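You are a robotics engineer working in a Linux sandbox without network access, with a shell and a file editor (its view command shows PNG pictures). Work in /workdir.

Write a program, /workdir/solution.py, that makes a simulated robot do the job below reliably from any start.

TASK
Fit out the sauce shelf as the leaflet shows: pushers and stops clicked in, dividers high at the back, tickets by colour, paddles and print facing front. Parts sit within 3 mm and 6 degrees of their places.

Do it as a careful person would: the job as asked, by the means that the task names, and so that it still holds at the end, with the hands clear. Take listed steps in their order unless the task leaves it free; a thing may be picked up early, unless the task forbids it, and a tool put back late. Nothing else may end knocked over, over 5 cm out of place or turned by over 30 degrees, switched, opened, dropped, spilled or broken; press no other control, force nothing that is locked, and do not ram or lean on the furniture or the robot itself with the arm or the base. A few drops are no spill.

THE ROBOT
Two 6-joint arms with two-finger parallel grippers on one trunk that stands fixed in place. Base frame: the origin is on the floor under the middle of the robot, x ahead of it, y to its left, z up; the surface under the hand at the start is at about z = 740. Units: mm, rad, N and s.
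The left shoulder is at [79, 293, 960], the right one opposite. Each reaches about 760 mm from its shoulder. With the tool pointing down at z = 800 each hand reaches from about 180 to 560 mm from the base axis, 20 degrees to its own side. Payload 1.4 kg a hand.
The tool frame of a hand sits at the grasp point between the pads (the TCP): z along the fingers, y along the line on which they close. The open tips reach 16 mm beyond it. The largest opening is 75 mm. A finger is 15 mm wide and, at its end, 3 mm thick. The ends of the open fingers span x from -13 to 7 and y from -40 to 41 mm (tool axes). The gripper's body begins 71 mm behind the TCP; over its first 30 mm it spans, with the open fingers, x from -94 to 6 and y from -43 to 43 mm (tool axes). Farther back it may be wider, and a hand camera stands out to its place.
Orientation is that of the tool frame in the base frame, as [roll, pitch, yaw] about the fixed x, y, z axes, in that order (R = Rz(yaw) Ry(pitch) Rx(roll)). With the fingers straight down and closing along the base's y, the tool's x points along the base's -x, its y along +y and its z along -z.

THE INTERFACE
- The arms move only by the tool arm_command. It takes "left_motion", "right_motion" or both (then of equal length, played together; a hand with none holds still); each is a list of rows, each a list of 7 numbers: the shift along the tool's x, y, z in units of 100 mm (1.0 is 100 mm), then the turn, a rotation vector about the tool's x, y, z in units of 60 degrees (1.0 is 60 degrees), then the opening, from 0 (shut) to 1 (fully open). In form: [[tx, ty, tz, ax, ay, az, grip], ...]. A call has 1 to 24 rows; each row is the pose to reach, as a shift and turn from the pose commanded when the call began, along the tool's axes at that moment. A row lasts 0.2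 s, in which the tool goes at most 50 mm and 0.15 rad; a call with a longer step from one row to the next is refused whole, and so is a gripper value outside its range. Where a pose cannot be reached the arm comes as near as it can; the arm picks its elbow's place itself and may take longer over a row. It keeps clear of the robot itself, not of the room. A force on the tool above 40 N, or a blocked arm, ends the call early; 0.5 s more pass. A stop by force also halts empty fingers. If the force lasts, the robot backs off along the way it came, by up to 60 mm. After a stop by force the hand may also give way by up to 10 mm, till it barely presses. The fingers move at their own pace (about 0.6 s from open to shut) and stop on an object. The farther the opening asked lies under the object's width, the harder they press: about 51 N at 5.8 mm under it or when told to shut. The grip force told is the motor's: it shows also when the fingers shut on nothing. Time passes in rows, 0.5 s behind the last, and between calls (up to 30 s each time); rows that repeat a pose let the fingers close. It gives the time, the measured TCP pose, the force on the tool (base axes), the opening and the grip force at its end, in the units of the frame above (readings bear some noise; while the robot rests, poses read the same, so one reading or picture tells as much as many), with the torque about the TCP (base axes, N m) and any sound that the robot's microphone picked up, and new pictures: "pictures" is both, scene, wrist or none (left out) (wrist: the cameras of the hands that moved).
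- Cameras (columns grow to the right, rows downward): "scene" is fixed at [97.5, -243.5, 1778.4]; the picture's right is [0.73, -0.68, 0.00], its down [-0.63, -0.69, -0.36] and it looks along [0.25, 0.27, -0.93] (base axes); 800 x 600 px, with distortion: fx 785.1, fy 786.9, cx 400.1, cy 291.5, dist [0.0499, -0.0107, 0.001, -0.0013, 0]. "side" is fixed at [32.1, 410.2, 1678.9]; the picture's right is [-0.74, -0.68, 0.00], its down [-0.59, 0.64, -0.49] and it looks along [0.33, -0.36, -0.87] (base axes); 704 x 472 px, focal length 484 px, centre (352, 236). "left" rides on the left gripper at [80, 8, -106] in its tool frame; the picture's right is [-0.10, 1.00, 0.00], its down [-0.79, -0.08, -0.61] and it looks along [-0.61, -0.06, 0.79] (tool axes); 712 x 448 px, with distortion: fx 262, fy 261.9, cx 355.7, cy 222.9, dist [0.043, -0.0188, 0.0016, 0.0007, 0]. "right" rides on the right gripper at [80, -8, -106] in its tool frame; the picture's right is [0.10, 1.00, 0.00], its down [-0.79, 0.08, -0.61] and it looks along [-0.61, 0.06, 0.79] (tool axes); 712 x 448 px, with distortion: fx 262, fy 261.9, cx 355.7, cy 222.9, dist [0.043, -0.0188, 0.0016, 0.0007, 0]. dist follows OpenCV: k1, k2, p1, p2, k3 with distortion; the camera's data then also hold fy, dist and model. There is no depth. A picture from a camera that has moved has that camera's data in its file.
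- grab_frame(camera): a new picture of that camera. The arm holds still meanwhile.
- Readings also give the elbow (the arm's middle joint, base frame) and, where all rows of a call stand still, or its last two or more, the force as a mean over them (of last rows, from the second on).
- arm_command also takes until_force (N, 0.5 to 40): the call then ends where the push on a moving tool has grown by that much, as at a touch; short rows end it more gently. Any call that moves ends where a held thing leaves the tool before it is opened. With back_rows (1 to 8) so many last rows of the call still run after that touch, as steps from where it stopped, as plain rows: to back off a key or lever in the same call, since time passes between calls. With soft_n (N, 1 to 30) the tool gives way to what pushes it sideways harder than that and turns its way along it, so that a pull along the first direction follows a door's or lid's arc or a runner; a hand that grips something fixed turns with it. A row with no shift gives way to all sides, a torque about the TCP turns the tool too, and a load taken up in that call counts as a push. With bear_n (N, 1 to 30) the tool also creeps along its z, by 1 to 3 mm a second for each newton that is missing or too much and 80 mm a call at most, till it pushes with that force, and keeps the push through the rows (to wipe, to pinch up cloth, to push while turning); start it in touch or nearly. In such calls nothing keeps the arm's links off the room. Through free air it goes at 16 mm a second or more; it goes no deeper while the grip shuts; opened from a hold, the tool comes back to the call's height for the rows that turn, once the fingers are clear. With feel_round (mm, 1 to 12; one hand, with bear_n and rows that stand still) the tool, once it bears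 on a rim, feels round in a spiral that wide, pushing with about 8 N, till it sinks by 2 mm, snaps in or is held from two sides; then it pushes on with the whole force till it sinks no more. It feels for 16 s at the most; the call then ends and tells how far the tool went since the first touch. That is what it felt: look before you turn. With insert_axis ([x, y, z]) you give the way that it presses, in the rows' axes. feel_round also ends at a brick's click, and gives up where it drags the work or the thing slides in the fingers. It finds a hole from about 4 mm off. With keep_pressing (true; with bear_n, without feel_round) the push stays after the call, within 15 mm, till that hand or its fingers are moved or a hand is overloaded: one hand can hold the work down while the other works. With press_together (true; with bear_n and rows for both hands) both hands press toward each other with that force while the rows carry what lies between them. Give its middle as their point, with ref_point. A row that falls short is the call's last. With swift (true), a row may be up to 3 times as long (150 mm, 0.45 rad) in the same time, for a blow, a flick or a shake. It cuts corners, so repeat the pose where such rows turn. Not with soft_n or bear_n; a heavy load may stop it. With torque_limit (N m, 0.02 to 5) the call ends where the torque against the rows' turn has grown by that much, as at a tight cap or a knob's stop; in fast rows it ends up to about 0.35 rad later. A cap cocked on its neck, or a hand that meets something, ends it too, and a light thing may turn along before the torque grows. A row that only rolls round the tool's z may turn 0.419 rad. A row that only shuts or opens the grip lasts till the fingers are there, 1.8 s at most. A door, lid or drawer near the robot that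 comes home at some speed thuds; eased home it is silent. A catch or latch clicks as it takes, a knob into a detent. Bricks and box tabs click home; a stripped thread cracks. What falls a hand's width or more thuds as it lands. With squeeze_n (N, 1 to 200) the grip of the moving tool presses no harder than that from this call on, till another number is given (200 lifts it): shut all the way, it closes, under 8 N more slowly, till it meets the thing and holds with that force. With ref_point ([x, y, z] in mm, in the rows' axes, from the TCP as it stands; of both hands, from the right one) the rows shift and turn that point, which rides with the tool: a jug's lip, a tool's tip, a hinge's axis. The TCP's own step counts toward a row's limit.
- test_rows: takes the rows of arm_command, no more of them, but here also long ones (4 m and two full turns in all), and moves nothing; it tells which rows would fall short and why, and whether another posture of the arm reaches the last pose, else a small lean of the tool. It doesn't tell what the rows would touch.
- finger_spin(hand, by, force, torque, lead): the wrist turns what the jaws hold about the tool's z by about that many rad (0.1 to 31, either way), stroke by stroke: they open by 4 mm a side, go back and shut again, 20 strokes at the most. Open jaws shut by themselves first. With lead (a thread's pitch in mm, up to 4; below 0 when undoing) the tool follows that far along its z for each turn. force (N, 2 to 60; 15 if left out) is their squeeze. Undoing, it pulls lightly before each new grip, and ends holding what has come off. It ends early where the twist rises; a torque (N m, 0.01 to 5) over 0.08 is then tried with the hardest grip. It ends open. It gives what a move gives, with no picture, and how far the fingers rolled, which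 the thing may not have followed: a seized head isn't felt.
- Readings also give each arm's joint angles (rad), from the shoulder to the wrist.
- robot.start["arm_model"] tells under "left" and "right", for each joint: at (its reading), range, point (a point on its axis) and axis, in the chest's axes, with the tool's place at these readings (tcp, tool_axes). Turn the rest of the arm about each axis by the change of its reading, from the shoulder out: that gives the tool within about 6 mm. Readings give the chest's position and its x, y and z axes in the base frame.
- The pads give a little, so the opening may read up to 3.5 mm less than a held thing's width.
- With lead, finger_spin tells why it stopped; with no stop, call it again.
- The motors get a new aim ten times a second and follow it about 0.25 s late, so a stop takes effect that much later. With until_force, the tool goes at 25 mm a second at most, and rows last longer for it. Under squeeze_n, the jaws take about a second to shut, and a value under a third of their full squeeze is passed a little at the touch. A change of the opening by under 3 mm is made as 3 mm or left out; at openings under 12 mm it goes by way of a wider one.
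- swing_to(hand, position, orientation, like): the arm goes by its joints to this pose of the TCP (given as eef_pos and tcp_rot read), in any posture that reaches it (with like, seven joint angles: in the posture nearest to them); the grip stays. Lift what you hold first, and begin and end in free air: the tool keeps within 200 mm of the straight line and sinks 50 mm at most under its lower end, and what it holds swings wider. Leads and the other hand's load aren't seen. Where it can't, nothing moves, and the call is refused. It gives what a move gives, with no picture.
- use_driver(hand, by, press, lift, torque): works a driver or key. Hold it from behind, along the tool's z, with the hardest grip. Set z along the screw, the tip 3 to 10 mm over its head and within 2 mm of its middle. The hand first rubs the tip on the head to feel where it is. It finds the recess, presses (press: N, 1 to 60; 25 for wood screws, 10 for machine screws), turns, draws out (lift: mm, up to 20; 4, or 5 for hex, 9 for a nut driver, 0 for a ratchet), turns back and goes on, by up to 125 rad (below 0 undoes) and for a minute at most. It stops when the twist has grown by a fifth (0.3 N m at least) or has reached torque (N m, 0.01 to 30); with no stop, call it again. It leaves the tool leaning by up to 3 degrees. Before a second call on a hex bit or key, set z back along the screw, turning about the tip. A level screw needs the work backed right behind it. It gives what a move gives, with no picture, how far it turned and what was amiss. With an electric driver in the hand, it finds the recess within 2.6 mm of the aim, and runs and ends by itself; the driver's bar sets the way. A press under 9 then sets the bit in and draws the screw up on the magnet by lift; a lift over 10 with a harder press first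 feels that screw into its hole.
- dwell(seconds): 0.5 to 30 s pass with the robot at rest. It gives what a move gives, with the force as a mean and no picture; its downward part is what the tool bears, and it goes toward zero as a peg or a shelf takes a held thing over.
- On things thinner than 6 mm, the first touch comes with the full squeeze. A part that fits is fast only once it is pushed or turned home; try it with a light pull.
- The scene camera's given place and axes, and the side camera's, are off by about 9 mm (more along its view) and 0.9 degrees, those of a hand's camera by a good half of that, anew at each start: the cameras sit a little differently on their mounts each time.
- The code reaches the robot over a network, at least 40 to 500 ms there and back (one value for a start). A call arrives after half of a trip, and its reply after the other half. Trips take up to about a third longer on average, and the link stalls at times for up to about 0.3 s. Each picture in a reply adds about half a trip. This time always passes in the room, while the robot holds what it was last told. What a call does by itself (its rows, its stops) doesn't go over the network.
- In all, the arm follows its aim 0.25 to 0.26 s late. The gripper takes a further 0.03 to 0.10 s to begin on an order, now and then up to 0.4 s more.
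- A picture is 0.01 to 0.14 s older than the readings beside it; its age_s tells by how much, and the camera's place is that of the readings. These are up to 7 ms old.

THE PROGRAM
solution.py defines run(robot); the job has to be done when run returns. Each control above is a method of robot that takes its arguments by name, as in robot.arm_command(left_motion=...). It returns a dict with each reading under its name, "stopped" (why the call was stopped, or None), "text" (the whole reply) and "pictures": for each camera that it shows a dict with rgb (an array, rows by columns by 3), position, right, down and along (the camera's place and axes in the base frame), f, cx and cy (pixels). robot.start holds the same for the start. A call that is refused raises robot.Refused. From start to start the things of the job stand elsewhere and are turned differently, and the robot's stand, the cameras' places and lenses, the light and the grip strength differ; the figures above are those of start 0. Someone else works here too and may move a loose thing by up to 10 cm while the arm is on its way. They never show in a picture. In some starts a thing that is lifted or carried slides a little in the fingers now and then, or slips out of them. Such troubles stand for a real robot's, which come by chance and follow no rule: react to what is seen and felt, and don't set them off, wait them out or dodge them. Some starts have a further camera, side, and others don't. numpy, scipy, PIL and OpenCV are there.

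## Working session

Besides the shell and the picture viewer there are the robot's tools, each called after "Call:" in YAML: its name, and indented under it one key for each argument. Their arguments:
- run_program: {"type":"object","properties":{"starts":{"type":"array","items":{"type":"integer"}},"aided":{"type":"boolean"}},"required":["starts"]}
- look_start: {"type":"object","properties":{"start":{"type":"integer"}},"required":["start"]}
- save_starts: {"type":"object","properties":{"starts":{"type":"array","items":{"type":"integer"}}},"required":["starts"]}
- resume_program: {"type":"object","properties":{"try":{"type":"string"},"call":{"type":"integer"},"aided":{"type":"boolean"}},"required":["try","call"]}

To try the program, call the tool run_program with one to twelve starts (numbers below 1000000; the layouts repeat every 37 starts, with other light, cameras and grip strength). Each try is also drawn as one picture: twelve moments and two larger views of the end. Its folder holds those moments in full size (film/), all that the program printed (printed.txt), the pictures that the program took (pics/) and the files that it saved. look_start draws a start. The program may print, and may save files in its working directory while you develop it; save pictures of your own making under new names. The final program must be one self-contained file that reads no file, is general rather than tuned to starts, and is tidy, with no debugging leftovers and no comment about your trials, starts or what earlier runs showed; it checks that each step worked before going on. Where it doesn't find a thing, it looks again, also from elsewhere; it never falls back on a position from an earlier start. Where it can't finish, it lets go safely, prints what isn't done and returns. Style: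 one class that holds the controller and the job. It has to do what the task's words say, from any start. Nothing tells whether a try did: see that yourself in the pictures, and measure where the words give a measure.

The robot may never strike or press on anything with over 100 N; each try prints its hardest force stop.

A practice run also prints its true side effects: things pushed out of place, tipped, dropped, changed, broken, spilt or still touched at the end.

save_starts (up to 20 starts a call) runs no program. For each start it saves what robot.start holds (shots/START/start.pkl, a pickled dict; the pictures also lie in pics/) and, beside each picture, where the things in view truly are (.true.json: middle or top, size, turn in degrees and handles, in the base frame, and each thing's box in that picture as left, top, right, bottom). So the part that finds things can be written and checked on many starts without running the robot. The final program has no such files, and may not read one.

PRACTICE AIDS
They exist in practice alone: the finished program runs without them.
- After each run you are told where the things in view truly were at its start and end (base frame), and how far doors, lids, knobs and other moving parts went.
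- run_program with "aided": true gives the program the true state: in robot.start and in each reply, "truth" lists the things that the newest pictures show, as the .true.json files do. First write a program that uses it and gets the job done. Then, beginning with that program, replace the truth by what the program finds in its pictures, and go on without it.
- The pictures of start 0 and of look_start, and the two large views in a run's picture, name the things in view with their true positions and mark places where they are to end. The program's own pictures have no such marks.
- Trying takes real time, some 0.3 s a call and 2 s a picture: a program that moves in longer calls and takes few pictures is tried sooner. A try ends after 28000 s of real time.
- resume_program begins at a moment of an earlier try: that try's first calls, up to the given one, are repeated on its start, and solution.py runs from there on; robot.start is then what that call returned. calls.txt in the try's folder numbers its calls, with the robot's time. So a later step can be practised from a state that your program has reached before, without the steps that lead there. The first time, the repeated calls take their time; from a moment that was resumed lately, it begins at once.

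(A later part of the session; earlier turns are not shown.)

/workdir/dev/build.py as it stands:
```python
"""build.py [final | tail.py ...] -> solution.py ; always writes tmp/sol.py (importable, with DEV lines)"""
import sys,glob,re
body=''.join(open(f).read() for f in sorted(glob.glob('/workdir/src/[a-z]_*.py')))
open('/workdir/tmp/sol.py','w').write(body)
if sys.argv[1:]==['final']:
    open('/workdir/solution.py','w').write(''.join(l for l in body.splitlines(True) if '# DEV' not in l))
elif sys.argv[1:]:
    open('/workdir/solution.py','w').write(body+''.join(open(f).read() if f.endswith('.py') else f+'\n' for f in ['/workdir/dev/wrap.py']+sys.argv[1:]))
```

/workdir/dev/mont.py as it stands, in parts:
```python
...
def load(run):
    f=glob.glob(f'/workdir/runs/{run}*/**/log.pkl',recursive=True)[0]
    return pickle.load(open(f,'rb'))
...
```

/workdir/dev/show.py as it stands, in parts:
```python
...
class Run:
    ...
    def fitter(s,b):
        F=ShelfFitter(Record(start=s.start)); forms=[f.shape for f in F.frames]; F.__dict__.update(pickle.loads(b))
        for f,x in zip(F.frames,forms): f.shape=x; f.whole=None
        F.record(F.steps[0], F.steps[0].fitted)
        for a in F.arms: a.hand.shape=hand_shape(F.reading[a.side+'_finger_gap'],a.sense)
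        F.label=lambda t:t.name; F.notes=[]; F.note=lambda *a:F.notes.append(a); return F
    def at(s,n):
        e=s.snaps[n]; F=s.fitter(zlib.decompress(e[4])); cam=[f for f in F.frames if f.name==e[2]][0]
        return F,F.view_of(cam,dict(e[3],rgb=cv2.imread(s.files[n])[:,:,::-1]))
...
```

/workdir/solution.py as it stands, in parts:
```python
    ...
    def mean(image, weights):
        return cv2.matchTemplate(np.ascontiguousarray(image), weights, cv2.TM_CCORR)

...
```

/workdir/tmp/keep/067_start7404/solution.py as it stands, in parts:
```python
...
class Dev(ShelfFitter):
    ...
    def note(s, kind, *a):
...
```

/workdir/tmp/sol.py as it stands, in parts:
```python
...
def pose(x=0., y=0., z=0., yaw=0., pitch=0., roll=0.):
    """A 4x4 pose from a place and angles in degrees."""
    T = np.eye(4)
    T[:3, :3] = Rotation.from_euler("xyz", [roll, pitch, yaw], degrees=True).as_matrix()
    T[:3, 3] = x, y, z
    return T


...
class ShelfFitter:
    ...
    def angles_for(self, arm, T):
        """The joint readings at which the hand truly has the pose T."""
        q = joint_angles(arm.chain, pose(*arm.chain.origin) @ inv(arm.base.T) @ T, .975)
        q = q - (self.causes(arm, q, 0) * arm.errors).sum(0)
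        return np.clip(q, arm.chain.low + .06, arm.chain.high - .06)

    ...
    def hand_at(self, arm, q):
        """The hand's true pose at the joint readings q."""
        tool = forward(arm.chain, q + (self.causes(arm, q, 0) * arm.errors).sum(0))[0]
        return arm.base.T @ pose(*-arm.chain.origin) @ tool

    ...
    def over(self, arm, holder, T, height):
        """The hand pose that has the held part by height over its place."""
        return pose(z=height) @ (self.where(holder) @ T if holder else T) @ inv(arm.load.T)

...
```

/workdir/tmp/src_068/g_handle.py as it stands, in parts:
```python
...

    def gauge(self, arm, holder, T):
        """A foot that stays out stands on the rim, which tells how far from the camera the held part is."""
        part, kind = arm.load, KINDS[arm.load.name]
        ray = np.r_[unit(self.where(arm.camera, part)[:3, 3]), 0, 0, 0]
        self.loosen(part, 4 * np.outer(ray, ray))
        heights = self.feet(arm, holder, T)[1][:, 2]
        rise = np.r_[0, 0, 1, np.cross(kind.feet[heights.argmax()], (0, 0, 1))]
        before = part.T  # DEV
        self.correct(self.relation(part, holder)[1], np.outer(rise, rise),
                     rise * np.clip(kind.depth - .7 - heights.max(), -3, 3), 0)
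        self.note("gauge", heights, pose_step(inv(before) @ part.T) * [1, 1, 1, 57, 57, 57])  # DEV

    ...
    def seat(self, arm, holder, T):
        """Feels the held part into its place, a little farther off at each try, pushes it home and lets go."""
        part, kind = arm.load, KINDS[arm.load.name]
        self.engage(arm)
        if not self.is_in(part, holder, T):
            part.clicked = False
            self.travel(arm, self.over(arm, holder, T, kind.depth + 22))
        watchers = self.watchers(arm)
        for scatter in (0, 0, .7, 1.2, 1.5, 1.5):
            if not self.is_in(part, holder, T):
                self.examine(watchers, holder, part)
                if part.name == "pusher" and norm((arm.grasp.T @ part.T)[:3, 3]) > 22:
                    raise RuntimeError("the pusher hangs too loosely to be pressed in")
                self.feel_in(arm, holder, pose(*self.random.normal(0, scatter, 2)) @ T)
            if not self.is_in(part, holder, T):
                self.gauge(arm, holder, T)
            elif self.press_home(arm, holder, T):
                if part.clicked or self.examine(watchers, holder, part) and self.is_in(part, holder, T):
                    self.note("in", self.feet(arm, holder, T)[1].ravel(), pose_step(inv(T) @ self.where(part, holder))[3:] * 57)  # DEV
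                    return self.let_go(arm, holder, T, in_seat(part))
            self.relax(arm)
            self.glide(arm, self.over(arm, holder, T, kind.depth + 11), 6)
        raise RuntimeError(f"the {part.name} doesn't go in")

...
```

View /workdir/tmp/a.png

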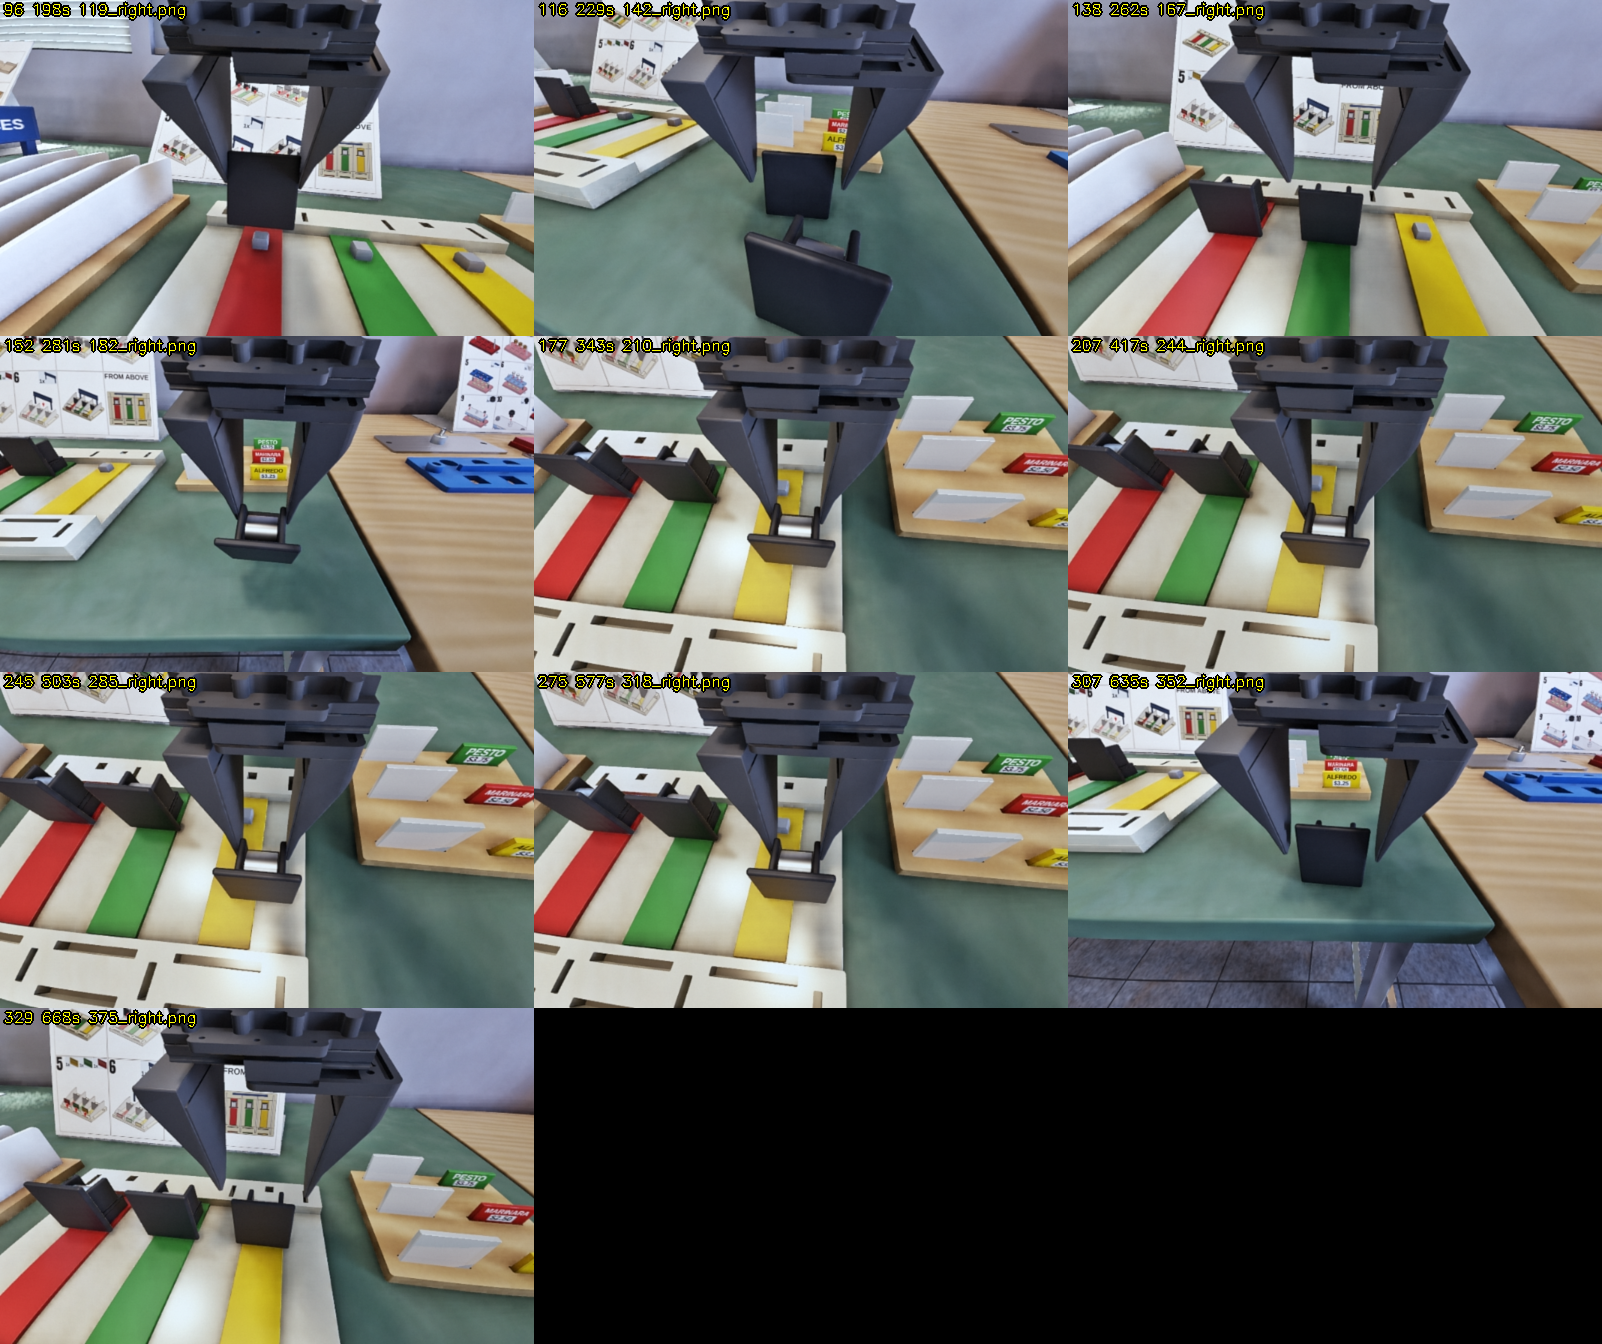

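```bash
cd /workdir && export OMP_NUM_THREADS=1 && python - <<'E'
import sys; sys.path[:0]=['dev']
from show import *
R=Run('070_start11122')
for n,y in ((93,0),(124,-88)):
    n=min(R.snaps,key=lambda k:abs(k-n)); F,v=R.at(n); arm=F.right; part=arm.load; T0=part.T
    for ang in (-30,-20,-10,0,10,20,30):
        part.T=pose(z=12,pitch=ang)@pose(z=-12)@T0@pose(z=-12*(ang!=0))
        out=[]
        for h in (0,13,21):
            H=F.over(arm,F.shelf,pose(48,y,14),h)
            out.append(((F.hand_at(arm,F.angles_for(arm,H))-H)@part.T)[:3,3])
        print(y,ang,'pitch %.0f'%np.degrees(np.arctan2(-H[2,0],-H[2,2])),'slid %.0f'%norm((arm.grasp.T@part.T)[:3,3]),*out)
E
sed -n 167,178p runs/071_start11132/calls.txt | tr '\n' ';'
```

```text
0 -30 pitch -15 slid 21 [-54.69 -26.77 -20.57] [-50.5  -24.76 -24.13] [-48.03 -23.57 -26.29]
0 -20 pitch -5 slid 17 [-52.64 -27.06  -8.23] [-49.22 -25.33 -11.03] [-46.79 -24.1  -12.84]
0 -10 pitch 5 slid 13 [-19.18 -10.53  -3.59] [-21.05 -11.55  -4.52] [-22.31 -12.24  -5.18]
0 0 pitch 15 slid 1 [ 0.08 -0.04  0.03] [ 0.08 -0.04  0.03] [ 0.08 -0.04  0.03]
0 10 pitch 25 slid 12 [ 0.07 -0.04  0.04] [ 0.07 -0.04  0.04] [ 0.07 -0.04  0.04]
0 20 pitch 35 slid 15 [ 0.04 -0.01  0.04] [ 0.04 -0.01  0.04] [ 0.04 -0.01  0.04]
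0 30 pitch 45 slid 19 [ 0.02 -0.01  0.03] [ 0.03 -0.01  0.03] [ 0.03 -0.01  0.03]
-88 -30 pitch -23 slid 22 [-24.32  -7.88 -32.  ] [-19.6   -6.41 -35.47] [-16.79  -5.54 -37.57]
-88 -20 pitch -13 slid 18 [-21.59  -7.25 -15.71] [-16.98  -5.74 -18.56] [-14.26  -4.86 -20.3 ]
-88 -10 pitch -3 slid 14 [-15.33  -5.39  -2.55] [-16.2   -5.7   -3.56] [-13.53  -4.78  -4.87]
-88 0 pitch 7 slid 1 [ 0.09 -0.03  0.02] [ 0.09 -0.03  0.02] [ 0.09 -0.03  0.03]
-88 10 pitch 17 slid 13 [ 0.06 -0.04  0.03] [ 0.06 -0.04  0.03] [ 0.06 -0.04  0.04]
-88 20 pitch 27 slid 15 [ 0.05 -0.03  0.04] [ 0.05 -0.03  0.04] [ 0.05 -0.03  0.04]
-88 30 pitch 37 slid 19 [ 0.03 -0.01  0.03] [ 0.03 -0.01  0.04] [ 0.04 -0.01  0.04]
167 316.6 s grab_frame;168 320.4 s arm_command;169 323.6 s arm_command;170 326.6 s arm_command;171 329.8 s arm_command;172 334.8 s arm_command;173 336.5 s arm_command;174 338.0 s arm_command;175 341.0 s arm_command;176 342.3 s dwell;177 342.6 s grab_frame;178 346.1 s arm_command;
```

```bash
cd /workdir && export OMP_NUM_THREADS=1 && cp -r src tmp/src_071 && python - <<'E'
p='src/g_handle.py'; s=open(p).read()
a='''                if part.name == "pusher" and norm((arm.grasp.T @ part.T)[:3, 3]) > 22:
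                    raise RuntimeError("the pusher hangs too loosely to be pressed in")
'''
b='''                if part.name == "pusher" and self.hangs_badly(arm, holder, T):
                    raise RuntimeError("the pusher has slid too far in the fingers")
'''
assert s.count(a)==1; s=s.replace(a,b)
a='''    def gauge(self, arm, holder, T):
'''
b='''    def hangs_badly(self, arm, holder, T):
        """Whether the held part hangs too loosely to be pressed in, or has swung so that its place is out of reach."""
        hand = self.over(arm, holder, T, 0)
        shortfall = (self.hand_at(arm, self.angles_for(arm, hand)) - hand) @ arm.load.T
        return norm((arm.grasp.T @ arm.load.T)[:3, 3]) > 22 or norm(shortfall[:3, 3]) > 6

'''+a
assert s.count(a)==1; s=s.replace(a,b); open(p,'w').write(s)
E
python dev/build.py final && awk 'length>120' solution.py; diff solution.py tmp/final_069.py; python - <<'E'
import sys; sys.path[:0]=['dev']
from show import *
R=Run('070_start11122')
n=min(R.snaps,key=lambda k:abs(k-93)); F,v=R.at(n); arm=F.right; part=arm.load; T0=part.T
for ang in (-20,-10,-5,-3,0,10,20):
    part.T=pose(z=12,pitch=ang)@pose(z=-12)@T0; print(ang,F.hangs_badly(arm,F.shelf,pose(48,0,14)),end='; ')
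print()
# false alarms on all logged pusher insertions
tot=bad=0
for d in sorted(glob.glob('runs/068_*')+glob.glob('runs/070_*')+glob.glob('runs/064_*')):
    if not os.path.exists(d+'/log.pkl'): continue
    R=Run(os.path.basename(d)); F=None
    for n,e in R.snaps.items():
        st=pickle.loads(zlib.decompress(e[4])); m=st['move']
        if m and m.target and m.part.name=='pusher' and m.arm.load is m.part and m.target[1] is st['step'].goal:
            F=F or R.fitter(zlib.decompress(e[4])); F.__dict__.update(st)
            b=F.hangs_badly(m.arm,*m.target); tot+=1; bad+=b
            if b: print(d,n)
print(tot,bad)
E
```

```text
1538,1543d1537
<     def hangs_badly(self, arm, holder, T):
<         """Whether the held part hangs too loosely to be pressed in, or has swung so that its place is out of reach."""
<         hand = self.over(arm, holder, T, 0)
<         shortfall = (self.hand_at(arm, self.angles_for(arm, hand)) - hand) @ arm.load.T
<         return norm((arm.grasp.T @ arm.load.T)[:3, 3]) > 22 or norm(shortfall[:3, 3]) > 6
< 
1576,1577c1570,1571
<                 if part.name == "pusher" and self.hangs_badly(arm, holder, T):
<                     raise RuntimeError("the pusher has slid too far in the fingers")
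---
>                 if part.name == "pusher" and norm((arm.grasp.T @ part.T)[:3, 3]) > 22:
>                     raise RuntimeError("the pusher hangs too loosely to be pressed in")
-20 True; -10 True; -5 False; -3 False; 0 False; 10 False; 20 False; 
164 0
```

```bash
cd /workdir && cp solution.py tmp/final_072.py; grep -c "DEV\|note(" solution.py; ls -d runs/*_start148?? 2>/dev/null
```

```text
0
```

Call:
run_program:
  starts: [14800,14801,14802,14803,14804,14805,14807,14809,14810,14813,14814,14817]

```text
start 14800: the program ran to its end; ended at 1185 s after 672 calls; force stops 0; side effects: none; picture: runs/072_start14800/film.png
truly, at the start (base frame, mm): lane divider middle [400.0, 281.0, 775.0], turned -90.0 degrees; lane divider middle [400.0, 323.0, 775.0], turned -90.0 degrees; lane divider middle [400.0, 365.0, 775.0], turned -90.0 degrees; lane divider middle [400.0, 407.0, 775.0], turned -90.0 degrees; marinara ticket middle [465.0, -283.0, 758.0], turned -90.0 degrees; pesto ticket middle [525.0, -283.0, 758.0], turned -90.0 degrees; alfredo ticket middle [405.0, -283.0, 758.0], turned -90.0 degrees; header sign middle [400.0, 453.0, 800.0], turned 0.0 degrees; pusher middle [301.0, -149.0, 769.0], turned -97.0 degrees; front stop middle [405.0, -187.0, 766.0], turned -90.0 degrees; pusher middle [259.0, -238.0, 769.0], turned -63.0 degrees; front stop middle [465.0, -187.0, 766.0], turned -90.0 degrees; pusher middle [307.0, -332.0, 759.0], turned -147.0 degrees; front stop middle [525.0, -187.0, 766.0], turned -90.0 degrees; sauce shelf middle [410.0, 60.0, 752.0], turned -90.0 degrees; sauce shelf leaflet middle [703.0, -1.0, 873.0], turned -91.0 degrees
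truly, at the end (base frame, mm): lane divider middle [447.0, -73.0, 785.0], turned -90.0 degrees; lane divider middle [447.0, 15.0, 785.0], turned -90.0 degrees; lane divider middle [448.0, 102.0, 785.0], turned -90.0 degrees; lane divider middle [448.0, 191.0, 785.0], turned -90.0 degrees; marinara ticket middle [342.0, 147.0, 768.0], turned -90.0 degrees; pesto ticket middle [342.0, 59.0, 768.0], turned -90.0 degrees; alfredo ticket middle [341.0, -29.0, 768.0], turned -90.0 degrees; header sign middle [549.0, 59.0, 810.0], turned -90.0 degrees; pusher middle [494.0, 147.0, 783.0], turned -90.0 degrees; front stop middle [369.0, 60.0, 776.0], turned -90.0 degrees; pusher middle [493.0, 59.0, 783.0], turned -91.0 degrees; front stop middle [369.0, 148.0, 776.0], turned -90.0 degrees; pusher middle [493.0, -29.0, 783.0], turned -90.0 degrees; front stop middle [368.0, -28.0, 776.0], turned -90.0 degrees; sealed dip cup middle [285.0, 598.0, 760.0], turned -90.0 degrees; frozen spinach stromboli middle [425.0, 598.0, 756.0], turned -93.0 degrees

start 14801: the program ran to its end; ended at 1083 s after 694 calls; force stops 0; side effects: none; picture: runs/072_start14801/film.png
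truly, at the start (base frame, mm): lane divider middle [500.0, 281.0, 775.0], turned -90.0 degrees; lane divider middle [500.0, 323.0, 775.0], turned -90.0 degrees; lane divider middle [500.0, 365.0, 775.0], turned -90.0 degrees; lane divider middle [500.0, 407.0, 775.0], turned -90.0 degrees; marinara ticket middle [565.0, -283.0, 758.0], turned -90.0 degrees; pesto ticket middle [625.0, -283.0, 758.0], turned -90.0 degrees; alfredo ticket middle [505.0, -283.0, 758.0], turned -90.0 degrees; header sign middle [500.0, 453.0, 800.0], turned 0.0 degrees; pusher middle [386.0, -157.0, 759.0], turned 121.0 degrees; front stop middle [505.0, -187.0, 766.0], turned -90.0 degrees; pusher middle [372.0, -251.0, 769.0], turned -88.0 degrees; front stop middle [565.0, -187.0, 766.0], turned -90.0 degrees; pusher middle [403.0, -326.0, 769.0], turned -110.0 degrees; front stop middle [625.0, -187.0, 766.0], turned -90.0 degrees; sealed dip cup middle [385.0, 598.0, 760.0], turned -90.0 degrees; frozen spinach stromboli middle [525.0, 598.0, 756.0], turned -93.0 degrees
truly, at the end (base frame, mm): lane divider middle [506.0, -74.0, 785.0], turned -90.0 degrees; lane divider middle [505.0, 15.0, 785.0], turned -90.0 degrees; lane divider middle [504.0, 102.0, 785.0], turned -89.0 degrees; lane divider middle [503.0, 190.0, 785.0], turned -90.0 degrees; marinara ticket middle [398.0, 145.0, 768.0], turned -90.0 degrees; pesto ticket middle [399.0, 57.0, 768.0], turned -90.0 degrees; alfredo ticket middle [399.0, -31.0, 768.0], turned -90.0 degrees; header sign middle [606.0, 59.0, 810.0], turned -90.0 degrees; pusher middle [551.0, -29.0, 783.0], turned -89.0 degrees; front stop middle [425.0, 146.0, 776.0], turned -90.0 degrees; pusher middle [550.0, 147.0, 783.0], turned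 -90.0 degrees; front stop middle [426.0, 58.0, 776.0], turned -90.0 degrees; pusher middle [551.0, 59.0, 783.0], turned -90.0 degrees; front stop middle [427.0, -30.0, 776.0], turned -90.0 degrees; sealed dip cup middle [385.0, 598.0, 760.0], turned -90.0 degrees; brown pizza box left front ear middle [354.0, 748.0, 741.0], turned to 0.0 degrees (shut 90.0, open 0.0)
truly, parts that move: brown pizza box left front ear turns from 90 (shut) to 0 (open) degrees: 0 at the start, 0 to 0 on the way, 0 at the end

start 14802: the program ran to its end; ended at 961 s after 610 calls; force stops 0; side effects: none; picture: runs/072_start14802/film.png
truly, at the start (base frame, mm): lane divider middle [450.0, 331.0, 775.0], turned -90.0 degrees; lane divider middle [450.0, 373.0, 775.0], turned -90.0 degrees; lane divider middle [450.0, 415.0, 775.0], turned -90.0 degrees; lane divider middle [450.0, 457.0, 775.0], turned -90.0 degrees; marinara ticket middle [515.0, -233.0, 758.0], turned -90.0 degrees; pesto ticket middle [575.0, -233.0, 758.0], turned -90.0 degrees; alfredo ticket middle [455.0, -233.0, 758.0], turned -90.0 degrees; header sign middle [450.0, 503.0, 800.0], turned 0.0 degrees; pusher middle [288.0, -73.0, 769.0], turned -72.0 degrees; front stop middle [455.0, -137.0, 766.0], turned -90.0 degrees; pusher middle [298.0, -174.0, 769.0], turned -70.0 degrees; front stop middle [515.0, -137.0, 766.0], turned -90.0 degrees; pusher middle [379.0, -219.0, 769.0], turned -63.0 degrees; front stop middle [575.0, -137.0, 766.0], turned -90.0 degrees; sauce shelf middle [460.0, 110.0, 752.0], turned -90.0 degrees; punch carrier middle [495.0, -635.0, 751.0], turned -90.0 degrees
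truly, at the end (base frame, mm): lane divider middle [446.0, -22.0, 785.0], turned -90.0 degrees; lane divider middle [446.0, 66.0, 785.0], turned -89.0 degrees; lane divider middle [445.0, 154.0, 785.0], turned -90.0 degrees; lane divider middle [446.0, 241.0, 785.0], turned -90.0 degrees; marinara ticket middle [339.0, 196.0, 768.0], turned -90.0 degrees; pesto ticket middle [340.0, 108.0, 768.0], turned -90.0 degrees; alfredo ticket middle [340.0, 20.0, 768.0], turned -90.0 degrees; header sign middle [547.0, 109.0, 810.0], turned -90.0 degrees; pusher middle [491.0, 198.0, 783.0], turned -90.0 degrees; front stop middle [366.0, 197.0, 776.0], turned -90.0 degrees; pusher middle [492.0, 22.0, 783.0], turned -90.0 degrees; front stop middle [367.0, 109.0, 776.0], turned -90.0 degrees; pusher middle [491.0, 110.0, 783.0], turned -89.0 degrees; front stop middle [367.0, 21.0, 776.0], turned -90.0 degrees; sealed dip cup middle [335.0, 648.0, 760.0], turned -90.0 degrees; frozen spinach stromboli middle [475.0, 648.0, 756.0], turned -93.0 degrees

start 14803: the program ran to its end; ended at 1059 s after 759 calls; force stops 0; side effects: none; picture: runs/072_start14803/film.png
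truly, at the start (base frame, mm): lane divider middle [500.0, 281.0, 775.0], turned -90.0 degrees; lane divider middle [500.0, 323.0, 775.0], turned -90.0 degrees; lane divider middle [500.0, 365.0, 775.0], turned -90.0 degrees; lane divider middle [500.0, 407.0, 775.0], turned -90.0 degrees; marinara ticket middle [565.0, -283.0, 758.0], turned -90.0 degrees; pesto ticket middle [625.0, -283.0, 758.0], turned -90.0 degrees; alfredo ticket middle [505.0, -283.0, 758.0], turned -90.0 degrees; header sign middle [500.0, 453.0, 800.0], turned 0.0 degrees; pusher middle [424.0, -159.0, 759.0], turned 161.0 degrees; front stop middle [505.0, -187.0, 766.0], turned -90.0 degrees; pusher middle [417.0, -240.0, 769.0], turned -99.0 degrees; front stop middle [565.0, -187.0, 766.0], turned -90.0 degrees; pusher middle [380.0, -331.0, 769.0], turned -110.0 degrees; front stop middle [625.0, -187.0, 766.0], turned -90.0 degrees; sealed dip cup middle [385.0, 598.0, 760.0], turned -90.0 degrees; frozen spinach stromboli middle [525.0, 598.0, 756.0], turned -93.0 degrees
truly, at the end (base frame, mm): lane divider middle [498.0, -73.0, 785.0], turned -90.0 degrees; lane divider middle [497.0, 15.0, 785.0], turned -90.0 degrees; lane divider middle [497.0, 102.0, 785.0], turned -90.0 degrees; lane divider middle [496.0, 191.0, 785.0], turned -89.0 degrees; marinara ticket middle [390.0, 146.0, 768.0], turned -90.0 degrees; pesto ticket middle [391.0, 58.0, 768.0], turned -90.0 degrees; alfredo ticket middle [391.0, -29.0, 768.0], turned -90.0 degrees; header sign middle [598.0, 60.0, 810.0], turned -90.0 degrees; pusher middle [543.0, -29.0, 783.0], turned -90.0 degrees; front stop middle [418.0, 146.0, 776.0], turned -90.0 degrees; pusher middle [542.0, 147.0, 783.0], turned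 -90.0 degrees; front stop middle [418.0, 58.0, 776.0], turned -90.0 degrees; pusher middle [543.0, 59.0, 783.0], turned -90.0 degrees; front stop middle [421.0, -30.0, 776.0], turned -90.0 degrees; sealed dip cup middle [385.0, 598.0, 760.0], turned -90.0 degrees; frozen spinach stromboli middle [525.0, 598.0, 756.0], turned -93.0 degrees
truly, parts that move: brown pizza box left front ear turns from 90 (shut) to 0 (open) degrees: 0 at the start, 0 to 0 on the way, 0 at the end

start 14804: the program ran to its end; ended at 1194 s after 758 calls; force stops 0; side effects: none; picture: runs/072_start14804/film.png
truly, at the start (base frame, mm): lane divider middle [500.0, 181.0, 775.0], turned -90.0 degrees; lane divider middle [500.0, 223.0, 775.0], turned -90.0 degrees; lane divider middle [500.0, 265.0, 775.0], turned -90.0 degrees; lane divider middle [500.0, 307.0, 775.0], turned -90.0 degrees; marinara ticket middle [565.0, -383.0, 758.0], turned -90.0 degrees; pesto ticket middle [625.0, -383.0, 758.0], turned -90.0 degrees; alfredo ticket middle [505.0, -383.0, 758.0], turned -90.0 degrees; header sign middle [500.0, 353.0, 800.0], turned 0.0 degrees; pusher middle [352.0, -209.0, 769.0], turned -75.0 degrees; front stop middle [505.0, -287.0, 766.0], turned -90.0 degrees; pusher middle [357.0, -345.0, 759.0], turned 34.0 degrees; front stop middle [565.0, -287.0, 766.0], turned -90.0 degrees; pusher middle [427.0, -435.0, 759.0], turned 82.0 degrees; front stop middle [625.0, -287.0, 766.0], turned -90.0 degrees; sealed dip cup middle [385.0, 498.0, 760.0], turned -90.0 degrees; frozen spinach stromboli middle [525.0, 498.0, 756.0], turned -93.0 degrees
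truly, at the end (base frame, mm): lane divider middle [502.0, -172.0, 785.0], turned -90.0 degrees; lane divider middle [503.0, -83.0, 785.0], turned -90.0 degrees; lane divider middle [504.0, 4.0, 785.0], turned -90.0 degrees; lane divider middle [504.0, 92.0, 785.0], turned -90.0 degrees; marinara ticket middle [398.0, 48.0, 768.0], turned -90.0 degrees; pesto ticket middle [397.0, -40.0, 768.0], turned -90.0 degrees; alfredo ticket middle [397.0, -127.0, 768.0], turned -90.0 degrees; header sign middle [604.0, -40.0, 810.0], turned -90.0 degrees; pusher middle [550.0, 48.0, 783.0], turned -90.0 degrees; front stop middle [425.0, 49.0, 776.0], turned -91.0 degrees; pusher middle [549.0, -40.0, 783.0], turned -90.0 degrees; front stop middle [425.0, -39.0, 776.0], turned -90.0 degrees; pusher middle [549.0, -128.0, 783.0], turned -90.0 degrees; front stop middle [424.0, -127.0, 776.0], turned -90.0 degrees; sealed dip cup middle [385.0, 498.0, 760.0], turned -90.0 degrees; brown pizza box left front ear middle [354.0, 648.0, 741.0], turned to 0.0 degrees (shut 90.0, open 0.0)
truly, parts that move: brown pizza box left front ear turns from 90 (shut) to 0 (open) degrees: 0 at the start, 0 to 0 on the way, 0 at the end

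start 14805: the program ran to its end; ended at 1063 s after 765 calls; force stops 0; side effects: none; picture: runs/072_start14805/film.png
truly, at the start (base frame, mm): lane divider middle [550.0, 231.0, 775.0], turned -90.0 degrees; lane divider middle [550.0, 273.0, 775.0], turned -90.0 degrees; lane divider middle [550.0, 315.0, 775.0], turned -90.0 degrees; lane divider middle [550.0, 357.0, 775.0], turned -90.0 degrees; marinara ticket middle [615.0, -333.0, 758.0], turned -90.0 degrees; pesto ticket middle [675.0, -333.0, 758.0], turned -90.0 degrees; alfredo ticket middle [555.0, -333.0, 758.0], turned -90.0 degrees; header sign middle [550.0, 403.0, 800.0], turned 0.0 degrees; pusher middle [414.0, -197.0, 769.0], turned -105.0 degrees; front stop middle [555.0, -237.0, 766.0], turned -90.0 degrees; pusher middle [485.0, -198.0, 769.0], turned -72.0 degrees; front stop middle [615.0, -237.0, 766.0], turned -90.0 degrees; pusher middle [488.0, -335.0, 769.0], turned -91.0 degrees; front stop middle [675.0, -237.0, 766.0], turned -90.0 degrees; sealed dip cup middle [435.0, 548.0, 760.0], turned -90.0 degrees; brown pizza box left front ear middle [404.0, 698.0, 741.0], turned to 0.0 degrees (shut 90.0, open 0.0)
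truly, at the end (base frame, mm): lane divider middle [551.0, -122.0, 785.0], turned -89.0 degrees; lane divider middle [550.0, -34.0, 785.0], turned -89.0 degrees; lane divider middle [549.0, 53.0, 785.0], turned -89.0 degrees; lane divider middle [548.0, 142.0, 785.0], turned -89.0 degrees; marinara ticket middle [442.0, 96.0, 768.0], turned -89.0 degrees; pesto ticket middle [443.0, 8.0, 768.0], turned -89.0 degrees; alfredo ticket middle [444.0, -79.0, 768.0], turned -89.0 degrees; header sign middle [650.0, 11.0, 810.0], turned -89.0 degrees; pusher middle [595.0, 10.0, 783.0], turned -89.0 degrees; front stop middle [470.0, 97.0, 776.0], turned -90.0 degrees; pusher middle [594.0, 98.0, 783.0], turned -89.0 degrees; front stop middle [471.0, 9.0, 776.0], turned -89.0 degrees; pusher middle [596.0, -78.0, 783.0], turned -89.0 degrees; front stop middle [472.0, -79.0, 776.0], turned -89.0 degrees; sealed dip cup middle [435.0, 548.0, 760.0], turned -90.0 degrees; brown pizza box left front ear middle [404.0, 698.0, 741.0], turned to 0.0 degrees (shut 90.0, open 0.0)
truly, parts that move: brown pizza box left front ear turns from 90 (shut) to 0 (open) degrees: 0 at the start, 0 to 0 on the way, 0 at the end

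start 14807: the program ran to its end; ended at 1067 s after 675 calls; force stops 0; side effects: none; picture: runs/072_start14807/film.png
truly, at the start (base frame, mm): lane divider middle [500.0, 281.0, 775.0], turned -90.0 degrees; lane divider middle [500.0, 323.0, 775.0], turned -90.0 degrees; lane divider middle [500.0, 365.0, 775.0], turned -90.0 degrees; lane divider middle [500.0, 407.0, 775.0], turned -90.0 degrees; marinara ticket middle [565.0, -283.0, 758.0], turned -90.0 degrees; pesto ticket middle [625.0, -283.0, 758.0], turned -90.0 degrees; alfredo ticket middle [505.0, -283.0, 758.0], turned -90.0 degrees; header sign middle [500.0, 453.0, 800.0], turned 0.0 degrees; pusher middle [375.0, -144.0, 769.0], turned -79.0 degrees; front stop middle [505.0, -187.0, 766.0], turned -90.0 degrees; pusher middle [357.0, -228.0, 759.0], turned 179.0 degrees; front stop middle [565.0, -187.0, 766.0], turned -90.0 degrees; pusher middle [358.0, -324.0, 769.0], turned -117.0 degrees; front stop middle [625.0, -187.0, 766.0], turned -90.0 degrees; sauce shelf middle [510.0, 60.0, 752.0], turned -90.0 degrees; punch carrier middle [545.0, -685.0, 751.0], turned -90.0 degrees
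truly, at the end (base frame, mm): lane divider middle [505.0, -71.0, 785.0], turned -89.0 degrees; lane divider middle [504.0, 17.0, 785.0], turned -89.0 degrees; lane divider middle [503.0, 104.0, 785.0], turned -89.0 degrees; lane divider middle [502.0, 193.0, 785.0], turned -89.0 degrees; marinara ticket middle [396.0, 147.0, 768.0], turned -89.0 degrees; pesto ticket middle [398.0, 59.0, 768.0], turned -89.0 degrees; alfredo ticket middle [399.0, -29.0, 768.0], turned -89.0 degrees; header sign middle [605.0, 62.0, 810.0], turned -89.0 degrees; pusher middle [548.0, 149.0, 783.0], turned -89.0 degrees; front stop middle [424.0, 147.0, 776.0], turned -90.0 degrees; pusher middle [551.0, -27.0, 783.0], turned -89.0 degrees; front stop middle [425.0, 60.0, 776.0], turned -90.0 degrees; pusher middle [550.0, 61.0, 783.0], turned -89.0 degrees; front stop middle [426.0, -28.0, 776.0], turned -89.0 degrees; sealed dip cup middle [385.0, 598.0, 760.0], turned -90.0 degrees; frozen spinach stromboli middle [525.0, 598.0, 756.0], turned -93.0 degrees
truly, parts that move: brown pizza box left front ear turns from 90 (shut) to 0 (open) degrees: 0 at the start, 0 to 0 on the way, 0 at the end

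start 14809: the program ran to its end; ended at 981 s after 639 calls; force stops 0; side effects: none; picture: runs/072_start14809/film.png
truly, at the start (base frame, mm): lane divider middle [400.0, 281.0, 775.0], turned -90.0 degrees; lane divider middle [400.0, 323.0, 775.0], turned -90.0 degrees; lane divider middle [400.0, 365.0, 775.0], turned -90.0 degrees; lane divider middle [400.0, 407.0, 775.0], turned -90.0 degrees; marinara ticket middle [465.0, -283.0, 758.0], turned -90.0 degrees; pesto ticket middle [525.0, -283.0, 758.0], turned -90.0 degrees; alfredo ticket middle [405.0, -283.0, 758.0], turned -90.0 degrees; header sign middle [400.0, 453.0, 800.0], turned 0.0 degrees; pusher middle [297.0, -154.0, 769.0], turned -97.0 degrees; front stop middle [405.0, -187.0, 766.0], turned -90.0 degrees; pusher middle [297.0, -242.0, 769.0], turned -119.0 degrees; front stop middle [465.0, -187.0, 766.0], turned -90.0 degrees; pusher middle [274.0, -328.0, 759.0], turned 169.0 degrees; front stop middle [525.0, -187.0, 766.0], turned -90.0 degrees; sauce shelf middle [410.0, 60.0, 752.0], turned -90.0 degrees
truly, at the end (base frame, mm): lane divider middle [447.0, -72.0, 785.0], turned -90.0 degrees; lane divider middle [447.0, 16.0, 785.0], turned -90.0 degrees; lane divider middle [447.0, 104.0, 785.0], turned -91.0 degrees; lane divider middle [449.0, 191.0, 785.0], turned -90.0 degrees; marinara ticket middle [342.0, 148.0, 768.0], turned -90.0 degrees; pesto ticket middle [341.0, 60.0, 768.0], turned -90.0 degrees; alfredo ticket middle [340.0, -28.0, 768.0], turned -90.0 degrees; header sign middle [548.0, 59.0, 810.0], turned -90.0 degrees; pusher middle [493.0, 147.0, 783.0], turned -90.0 degrees; front stop middle [368.0, 60.0, 776.0], turned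 -91.0 degrees; pusher middle [493.0, 59.0, 783.0], turned -90.0 degrees; front stop middle [369.0, 148.0, 776.0], turned -91.0 degrees; pusher middle [492.0, -29.0, 783.0], turned -90.0 degrees; front stop middle [368.0, -28.0, 776.0], turned -91.0 degrees; sealed dip cup middle [285.0, 598.0, 760.0], turned -90.0 degrees; frozen spinach stromboli middle [425.0, 598.0, 756.0], turned -93.0 degrees

start 14810: the program ran to its end; ended at 1242 s after 701 calls; force stops 0; side effects: none; picture: runs/072_start14810/film.png
truly, at the start (base frame, mm): lane divider middle [550.0, 231.0, 775.0], turned -90.0 degrees; lane divider middle [550.0, 273.0, 775.0], turned -90.0 degrees; lane divider middle [550.0, 315.0, 775.0], turned -90.0 degrees; lane divider middle [550.0, 357.0, 775.0], turned -90.0 degrees; marinara ticket middle [615.0, -333.0, 758.0], turned -90.0 degrees; pesto ticket middle [675.0, -333.0, 758.0], turned -90.0 degrees; alfredo ticket middle [555.0, -333.0, 758.0], turned -90.0 degrees; header sign middle [550.0, 403.0, 800.0], turned 0.0 degrees; pusher middle [453.0, -185.0, 769.0], turned -93.0 degrees; front stop middle [555.0, -237.0, 766.0], turned -90.0 degrees; pusher middle [476.0, -284.0, 769.0], turned -107.0 degrees; front stop middle [615.0, -237.0, 766.0], turned -90.0 degrees; pusher middle [471.0, -389.0, 769.0], turned -71.0 degrees; front stop middle [675.0, -237.0, 766.0], turned -90.0 degrees; sealed dip cup middle [435.0, 548.0, 760.0], turned -90.0 degrees; brown pizza box left front ear middle [404.0, 698.0, 741.0], turned to 0.0 degrees (shut 90.0, open 0.0)
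truly, at the end (base frame, mm): lane divider middle [557.0, -119.0, 785.0], turned -87.0 degrees; lane divider middle [553.0, -31.0, 785.0], turned -87.0 degrees; lane divider middle [549.0, 56.0, 785.0], turned -87.0 degrees; lane divider middle [544.0, 144.0, 785.0], turned -87.0 degrees; marinara ticket middle [441.0, 95.0, 768.0], turned -87.0 degrees; pesto ticket middle [445.0, 8.0, 768.0], turned -87.0 degrees; alfredo ticket middle [449.0, -80.0, 768.0], turned -87.0 degrees; header sign middle [652.0, 18.0, 810.0], turned -87.0 degrees; pusher middle [592.0, 103.0, 783.0], turned -87.0 degrees; front stop middle [468.0, 97.0, 776.0], turned -87.0 degrees; pusher middle [597.0, 15.0, 783.0], turned -88.0 degrees; front stop middle [472.0, 9.0, 776.0], turned -87.0 degrees; pusher middle [601.0, -73.0, 783.0], turned -87.0 degrees; front stop middle [477.0, -79.0, 776.0], turned -87.0 degrees; sealed dip cup middle [435.0, 548.0, 760.0], turned -90.0 degrees; frozen spinach stromboli middle [575.0, 548.0, 756.0], turned -93.0 degrees
truly, parts that move: brown pizza box left front ear turns from 90 (shut) to 0 (open) degrees: 0 at the start, 0 to 0 on the way, 0 at the end; brown pizza box inner wall turns from 90 (shut) to 0 (open) degrees: 0 at the start, 0 to 0 on the way, 0 at the end

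start 14813: the program ran to its end; ended at 980 s after 676 calls; force stops 0; side effects: none; picture: runs/072_start14813/film.png
truly, at the start (base frame, mm): lane divider middle [450.0, 331.0, 775.0], turned -90.0 degrees; lane divider middle [450.0, 373.0, 775.0], turned -90.0 degrees; lane divider middle [450.0, 415.0, 775.0], turned -90.0 degrees; lane divider middle [450.0, 457.0, 775.0], turned -90.0 degrees; marinara ticket middle [515.0, -233.0, 758.0], turned -90.0 degrees; pesto ticket middle [575.0, -233.0, 758.0], turned -90.0 degrees; alfredo ticket middle [455.0, -233.0, 758.0], turned -90.0 degrees; header sign middle [450.0, 503.0, 800.0], turned 0.0 degrees; pusher middle [375.0, -90.0, 769.0], turned -89.0 degrees; front stop middle [455.0, -137.0, 766.0], turned -90.0 degrees; pusher middle [321.0, -169.0, 759.0], turned -14.0 degrees; front stop middle [515.0, -137.0, 766.0], turned -90.0 degrees; pusher middle [336.0, -261.0, 759.0], turned 113.0 degrees; front stop middle [575.0, -137.0, 766.0], turned -90.0 degrees; sauce shelf middle [460.0, 110.0, 752.0], turned -90.0 degrees; punch carrier middle [495.0, -635.0, 751.0], turned -90.0 degrees
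truly, at the end (base frame, mm): lane divider middle [459.0, -21.0, 785.0], turned -90.0 degrees; lane divider middle [459.0, 67.0, 785.0], turned -90.0 degrees; lane divider middle [459.0, 154.0, 785.0], turned -90.0 degrees; lane divider middle [460.0, 242.0, 785.0], turned -90.0 degrees; marinara ticket middle [354.0, 198.0, 768.0], turned -90.0 degrees; pesto ticket middle [354.0, 110.0, 768.0], turned -90.0 degrees; alfredo ticket middle [354.0, 22.0, 768.0], turned -90.0 degrees; header sign middle [561.0, 110.0, 810.0], turned -90.0 degrees; pusher middle [505.0, 198.0, 783.0], turned -90.0 degrees; front stop middle [381.0, 110.0, 776.0], turned -90.0 degrees; pusher middle [505.0, 110.0, 783.0], turned -90.0 degrees; front stop middle [381.0, 198.0, 776.0], turned -90.0 degrees; pusher middle [505.0, 22.0, 783.0], turned -90.0 degrees; front stop middle [381.0, 22.0, 776.0], turned -90.0 degrees; sealed dip cup middle [335.0, 648.0, 760.0], turned -90.0 degrees; frozen spinach stromboli middle [475.0, 648.0, 756.0], turned -93.0 degrees

start 14814: the program ran to its end; ended at 820 s after 561 calls; force stops 0; side effects: none; picture: runs/072_start14814/film.png
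truly, at the start (base frame, mm): lane divider middle [450.0, 181.0, 775.0], turned -90.0 degrees; lane divider middle [450.0, 223.0, 775.0], turned -90.0 degrees; lane divider middle [450.0, 265.0, 775.0], turned -90.0 degrees; lane divider middle [450.0, 307.0, 775.0], turned -90.0 degrees; marinara ticket middle [515.0, -383.0, 758.0], turned -90.0 degrees; pesto ticket middle [575.0, -383.0, 758.0], turned -90.0 degrees; alfredo ticket middle [455.0, -383.0, 758.0], turned -90.0 degrees; header sign middle [450.0, 353.0, 800.0], turned 0.0 degrees; pusher middle [332.0, -239.0, 769.0], turned -93.0 degrees; front stop middle [455.0, -287.0, 766.0], turned -90.0 degrees; pusher middle [376.0, -326.0, 769.0], turned -92.0 degrees; front stop middle [515.0, -287.0, 766.0], turned -90.0 degrees; pusher middle [319.0, -422.0, 769.0], turned -79.0 degrees; front stop middle [575.0, -287.0, 766.0], turned -90.0 degrees; sauce shelf middle [460.0, -40.0, 752.0], turned -90.0 degrees; sealed dip cup middle [335.0, 498.0, 760.0], turned -90.0 degrees
truly, at the end (base frame, mm): lane divider middle [460.0, -172.0, 785.0], turned -90.0 degrees; lane divider middle [459.0, -84.0, 785.0], turned -90.0 degrees; lane divider middle [459.0, 3.0, 785.0], turned -90.0 degrees; lane divider middle [460.0, 91.0, 785.0], turned -90.0 degrees; marinara ticket middle [353.0, 48.0, 768.0], turned -90.0 degrees; pesto ticket middle [353.0, -41.0, 768.0], turned -90.0 degrees; alfredo ticket middle [353.0, -128.0, 768.0], turned -90.0 degrees; header sign middle [561.0, -40.0, 810.0], turned -90.0 degrees; pusher middle [505.0, -40.0, 783.0], turned -90.0 degrees; front stop middle [381.0, 48.0, 776.0], turned -90.0 degrees; pusher middle [505.0, 48.0, 783.0], turned -90.0 degrees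; front stop middle [381.0, -40.0, 776.0], turned -90.0 degrees; pusher middle [505.0, -128.0, 783.0], turned -90.0 degrees; front stop middle [381.0, -128.0, 776.0], turned -90.0 degrees; sealed dip cup middle [335.0, 498.0, 760.0], turned -90.0 degrees; brown pizza box left front ear middle [304.0, 648.0, 741.0], turned to 0.0 degrees (shut 90.0, open 0.0)
truly, parts that move: brown pizza box left front ear turns from 90 (shut) to 0 (open) degrees: 0 at the start, 0 to 0 on the way, 0 at the end

start 14817: the program ran to its end; ended at 872 s after 644 calls; force stops 0; side effects: none; picture: runs/072_start14817/film.png
truly, at the start (base frame, mm): lane divider middle [450.0, 131.0, 775.0], turned -90.0 degrees; lane divider middle [450.0, 173.0, 775.0], turned -90.0 degrees; lane divider middle [450.0, 215.0, 775.0], turned -90.0 degrees; lane divider middle [450.0, 257.0, 775.0], turned -90.0 degrees; marinara ticket middle [515.0, -433.0, 758.0], turned -90.0 degrees; pesto ticket middle [575.0, -433.0, 758.0], turned -90.0 degrees; alfredo ticket middle [455.0, -433.0, 758.0], turned -90.0 degrees; header sign middle [450.0, 303.0, 800.0], turned 0.0 degrees; pusher middle [295.0, -256.0, 769.0], turned -86.0 degrees; front stop middle [455.0, -337.0, 766.0], turned -90.0 degrees; pusher middle [311.0, -347.0, 769.0], turned -67.0 degrees; front stop middle [515.0, -337.0, 766.0], turned -90.0 degrees; pusher middle [347.0, -471.0, 769.0], turned -110.0 degrees; front stop middle [575.0, -337.0, 766.0], turned -90.0 degrees; sealed dip cup middle [335.0, 448.0, 760.0], turned -90.0 degrees; frozen spinach stromboli middle [475.0, 448.0, 756.0], turned -93.0 degrees
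truly, at the end (base frame, mm): lane divider middle [457.0, -223.0, 785.0], turned -91.0 degrees; lane divider middle [458.0, -134.0, 785.0], turned -90.0 degrees; lane divider middle [458.0, -46.0, 785.0], turned -90.0 degrees; lane divider middle [459.0, 41.0, 785.0], turned -91.0 degrees; marinara ticket middle [353.0, -2.0, 768.0], turned -91.0 degrees; pesto ticket middle [352.0, -89.0, 768.0], turned -91.0 degrees; alfredo ticket middle [351.0, -177.0, 768.0], turned -91.0 degrees; header sign middle [560.0, -91.0, 810.0], turned -91.0 degrees; pusher middle [504.0, -91.0, 783.0], turned -91.0 degrees; front stop middle [380.0, -1.0, 776.0], turned -91.0 degrees; pusher middle [503.0, -179.0, 783.0], turned -91.0 degrees; front stop middle [379.0, -89.0, 776.0], turned -91.0 degrees; pusher middle [504.0, -3.0, 783.0], turned -91.0 degrees; front stop middle [378.0, -177.0, 776.0], turned -91.0 degrees; sealed dip cup middle [335.0, 448.0, 760.0], turned -90.0 degrees; brown pizza box left front ear middle [304.0, 598.0, 741.0], turned to 0.0 degrees (shut 90.0, open 0.0)
truly, parts that move: brown pizza box left front ear turns from 90 (shut) to 0 (open) degrees: 0 at the start, 0 to 0 on the way, 0 at the end
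Mishap: a header doesn't sit right
```

```bash
cd /workdir && python - <<'E'
import numpy as np
# order: 4 dividers, 3 tickets, header, then pusher/stop x3
D={14800:"447 -73 447 15 448 102 448 191 342 147 342 59 341 -29 549 59 494 147 369 60 493 59 369 148 493 -29 368 -28",
14801:"506 -74 505 15 504 102 503 190 398 145 399 57 399 -31 606 59 551 -29 425 146 550 147 426 58 551 59 427 -30",
14802:"446 -22 446 66 445 154 446 241 339 196 340 108 340 20 547 109 491 198 366 197 492 22 367 109 491 110 367 21",
14803:"498 -73 497 15 497 102 496 191 390 146 391 58 391 -29 598 60 543 -29 418 146 542 147 418 58 543 59 421 -30",
14804:"502 -172 503 -83 504 4 504 92 398 48 397 -40 397 -127 604 -40 550 48 425 49 549 -40 425 -39 549 -128 424 -127",
14805:"551 -122 550 -34 549 53 548 142 442 96 443 8 444 -79 650 11 595 10 470 97 594 98 471 9 596 -78 472 -79",
14807:"505 -71 504 17 503 104 502 193 396 147 398 59 399 -29 605 62 548 149 424 147 551 -27 425 60 550 61 426 -28",
14809:"447 -72 447 16 447 104 449 191 342 148 341 60 340 -28 548 59 493 147 368 60 493 59 369 148 492 -29 368 -28",
14810:"557 -119 553 -31 549 56 544 144 441 95 445 8 449 -80 652 18 592 103 468 97 597 15 472 9 601 -73 477 -79",
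14813:"459 -21 459 67 459 154 460 242 354 198 354 110 354 22 561 110 505 198 381 110 505 110 381 198 505 22 381 22",
14814:"460 -172 459 -84 459 3 460 91 353 48 353 -41 353 -128 561 -40 505 -40 381 48 505 48 381 -40 505 -128 381 -128",
14817:"457 -223 458 -134 458 -46 459 41 353 -2 352 -89 351 -177 560 -91 504 -91 380 -1 503 -179 379 -89 504 -3 378 -177"}
for s,t in D.items():
    p=np.array(t.split(),float).view(complex); c=p[:4].mean()
    m=np.r_[1j*np.array([-132,-44,44,132]),-106+1j*np.array([88,0,-88]),101,np.tile([45.5,-79],3)+88j*np.round((p[8:]-c).imag/88)]
    r=((p-p.mean())*np.conj(m-m.mean())).sum(); r/=abs(r)
    print(s,'worst %.1f mm'%abs(p-p.mean()-r*(m-m.mean())).max(),'shelf',np.round(p.mean()-r*m.mean()),'turn %.1f'%np.angle(r,deg=True))
E
cmp solution.py runs/072_start14817/solution.py && echo "solution.py is the file that ran"; cat runs/072_*/printed.txt
```

```text
14800 worst 1.1 mm shelf (448+59j) turn -0.2
14801 worst 0.7 mm shelf (505+58j) turn 0.5
14802 worst 1.1 mm shelf (446+109j) turn 0.3
14803 worst 2.1 mm shelf (497+59j) turn 0.4
14804 worst 0.9 mm shelf (503-40j) turn -0.3
14805 worst 0.7 mm shelf (549+10j) turn 0.6
14807 worst 0.7 mm shelf (504+61j) turn 0.8
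14809 worst 1.0 mm shelf (447+59j) turn -0.4
14810 worst 0.8 mm shelf (551+13j) turn 2.8
14813 worst 1.1 mm shelf (460+110j) turn -0.0
14814 worst 0.9 mm shelf (460-40j) turn 0.0
14817 worst 0.9 mm shelf (458-90j) turn -0.6
solution.py is the file that ran
Mishap: a header doesn't sit right
```

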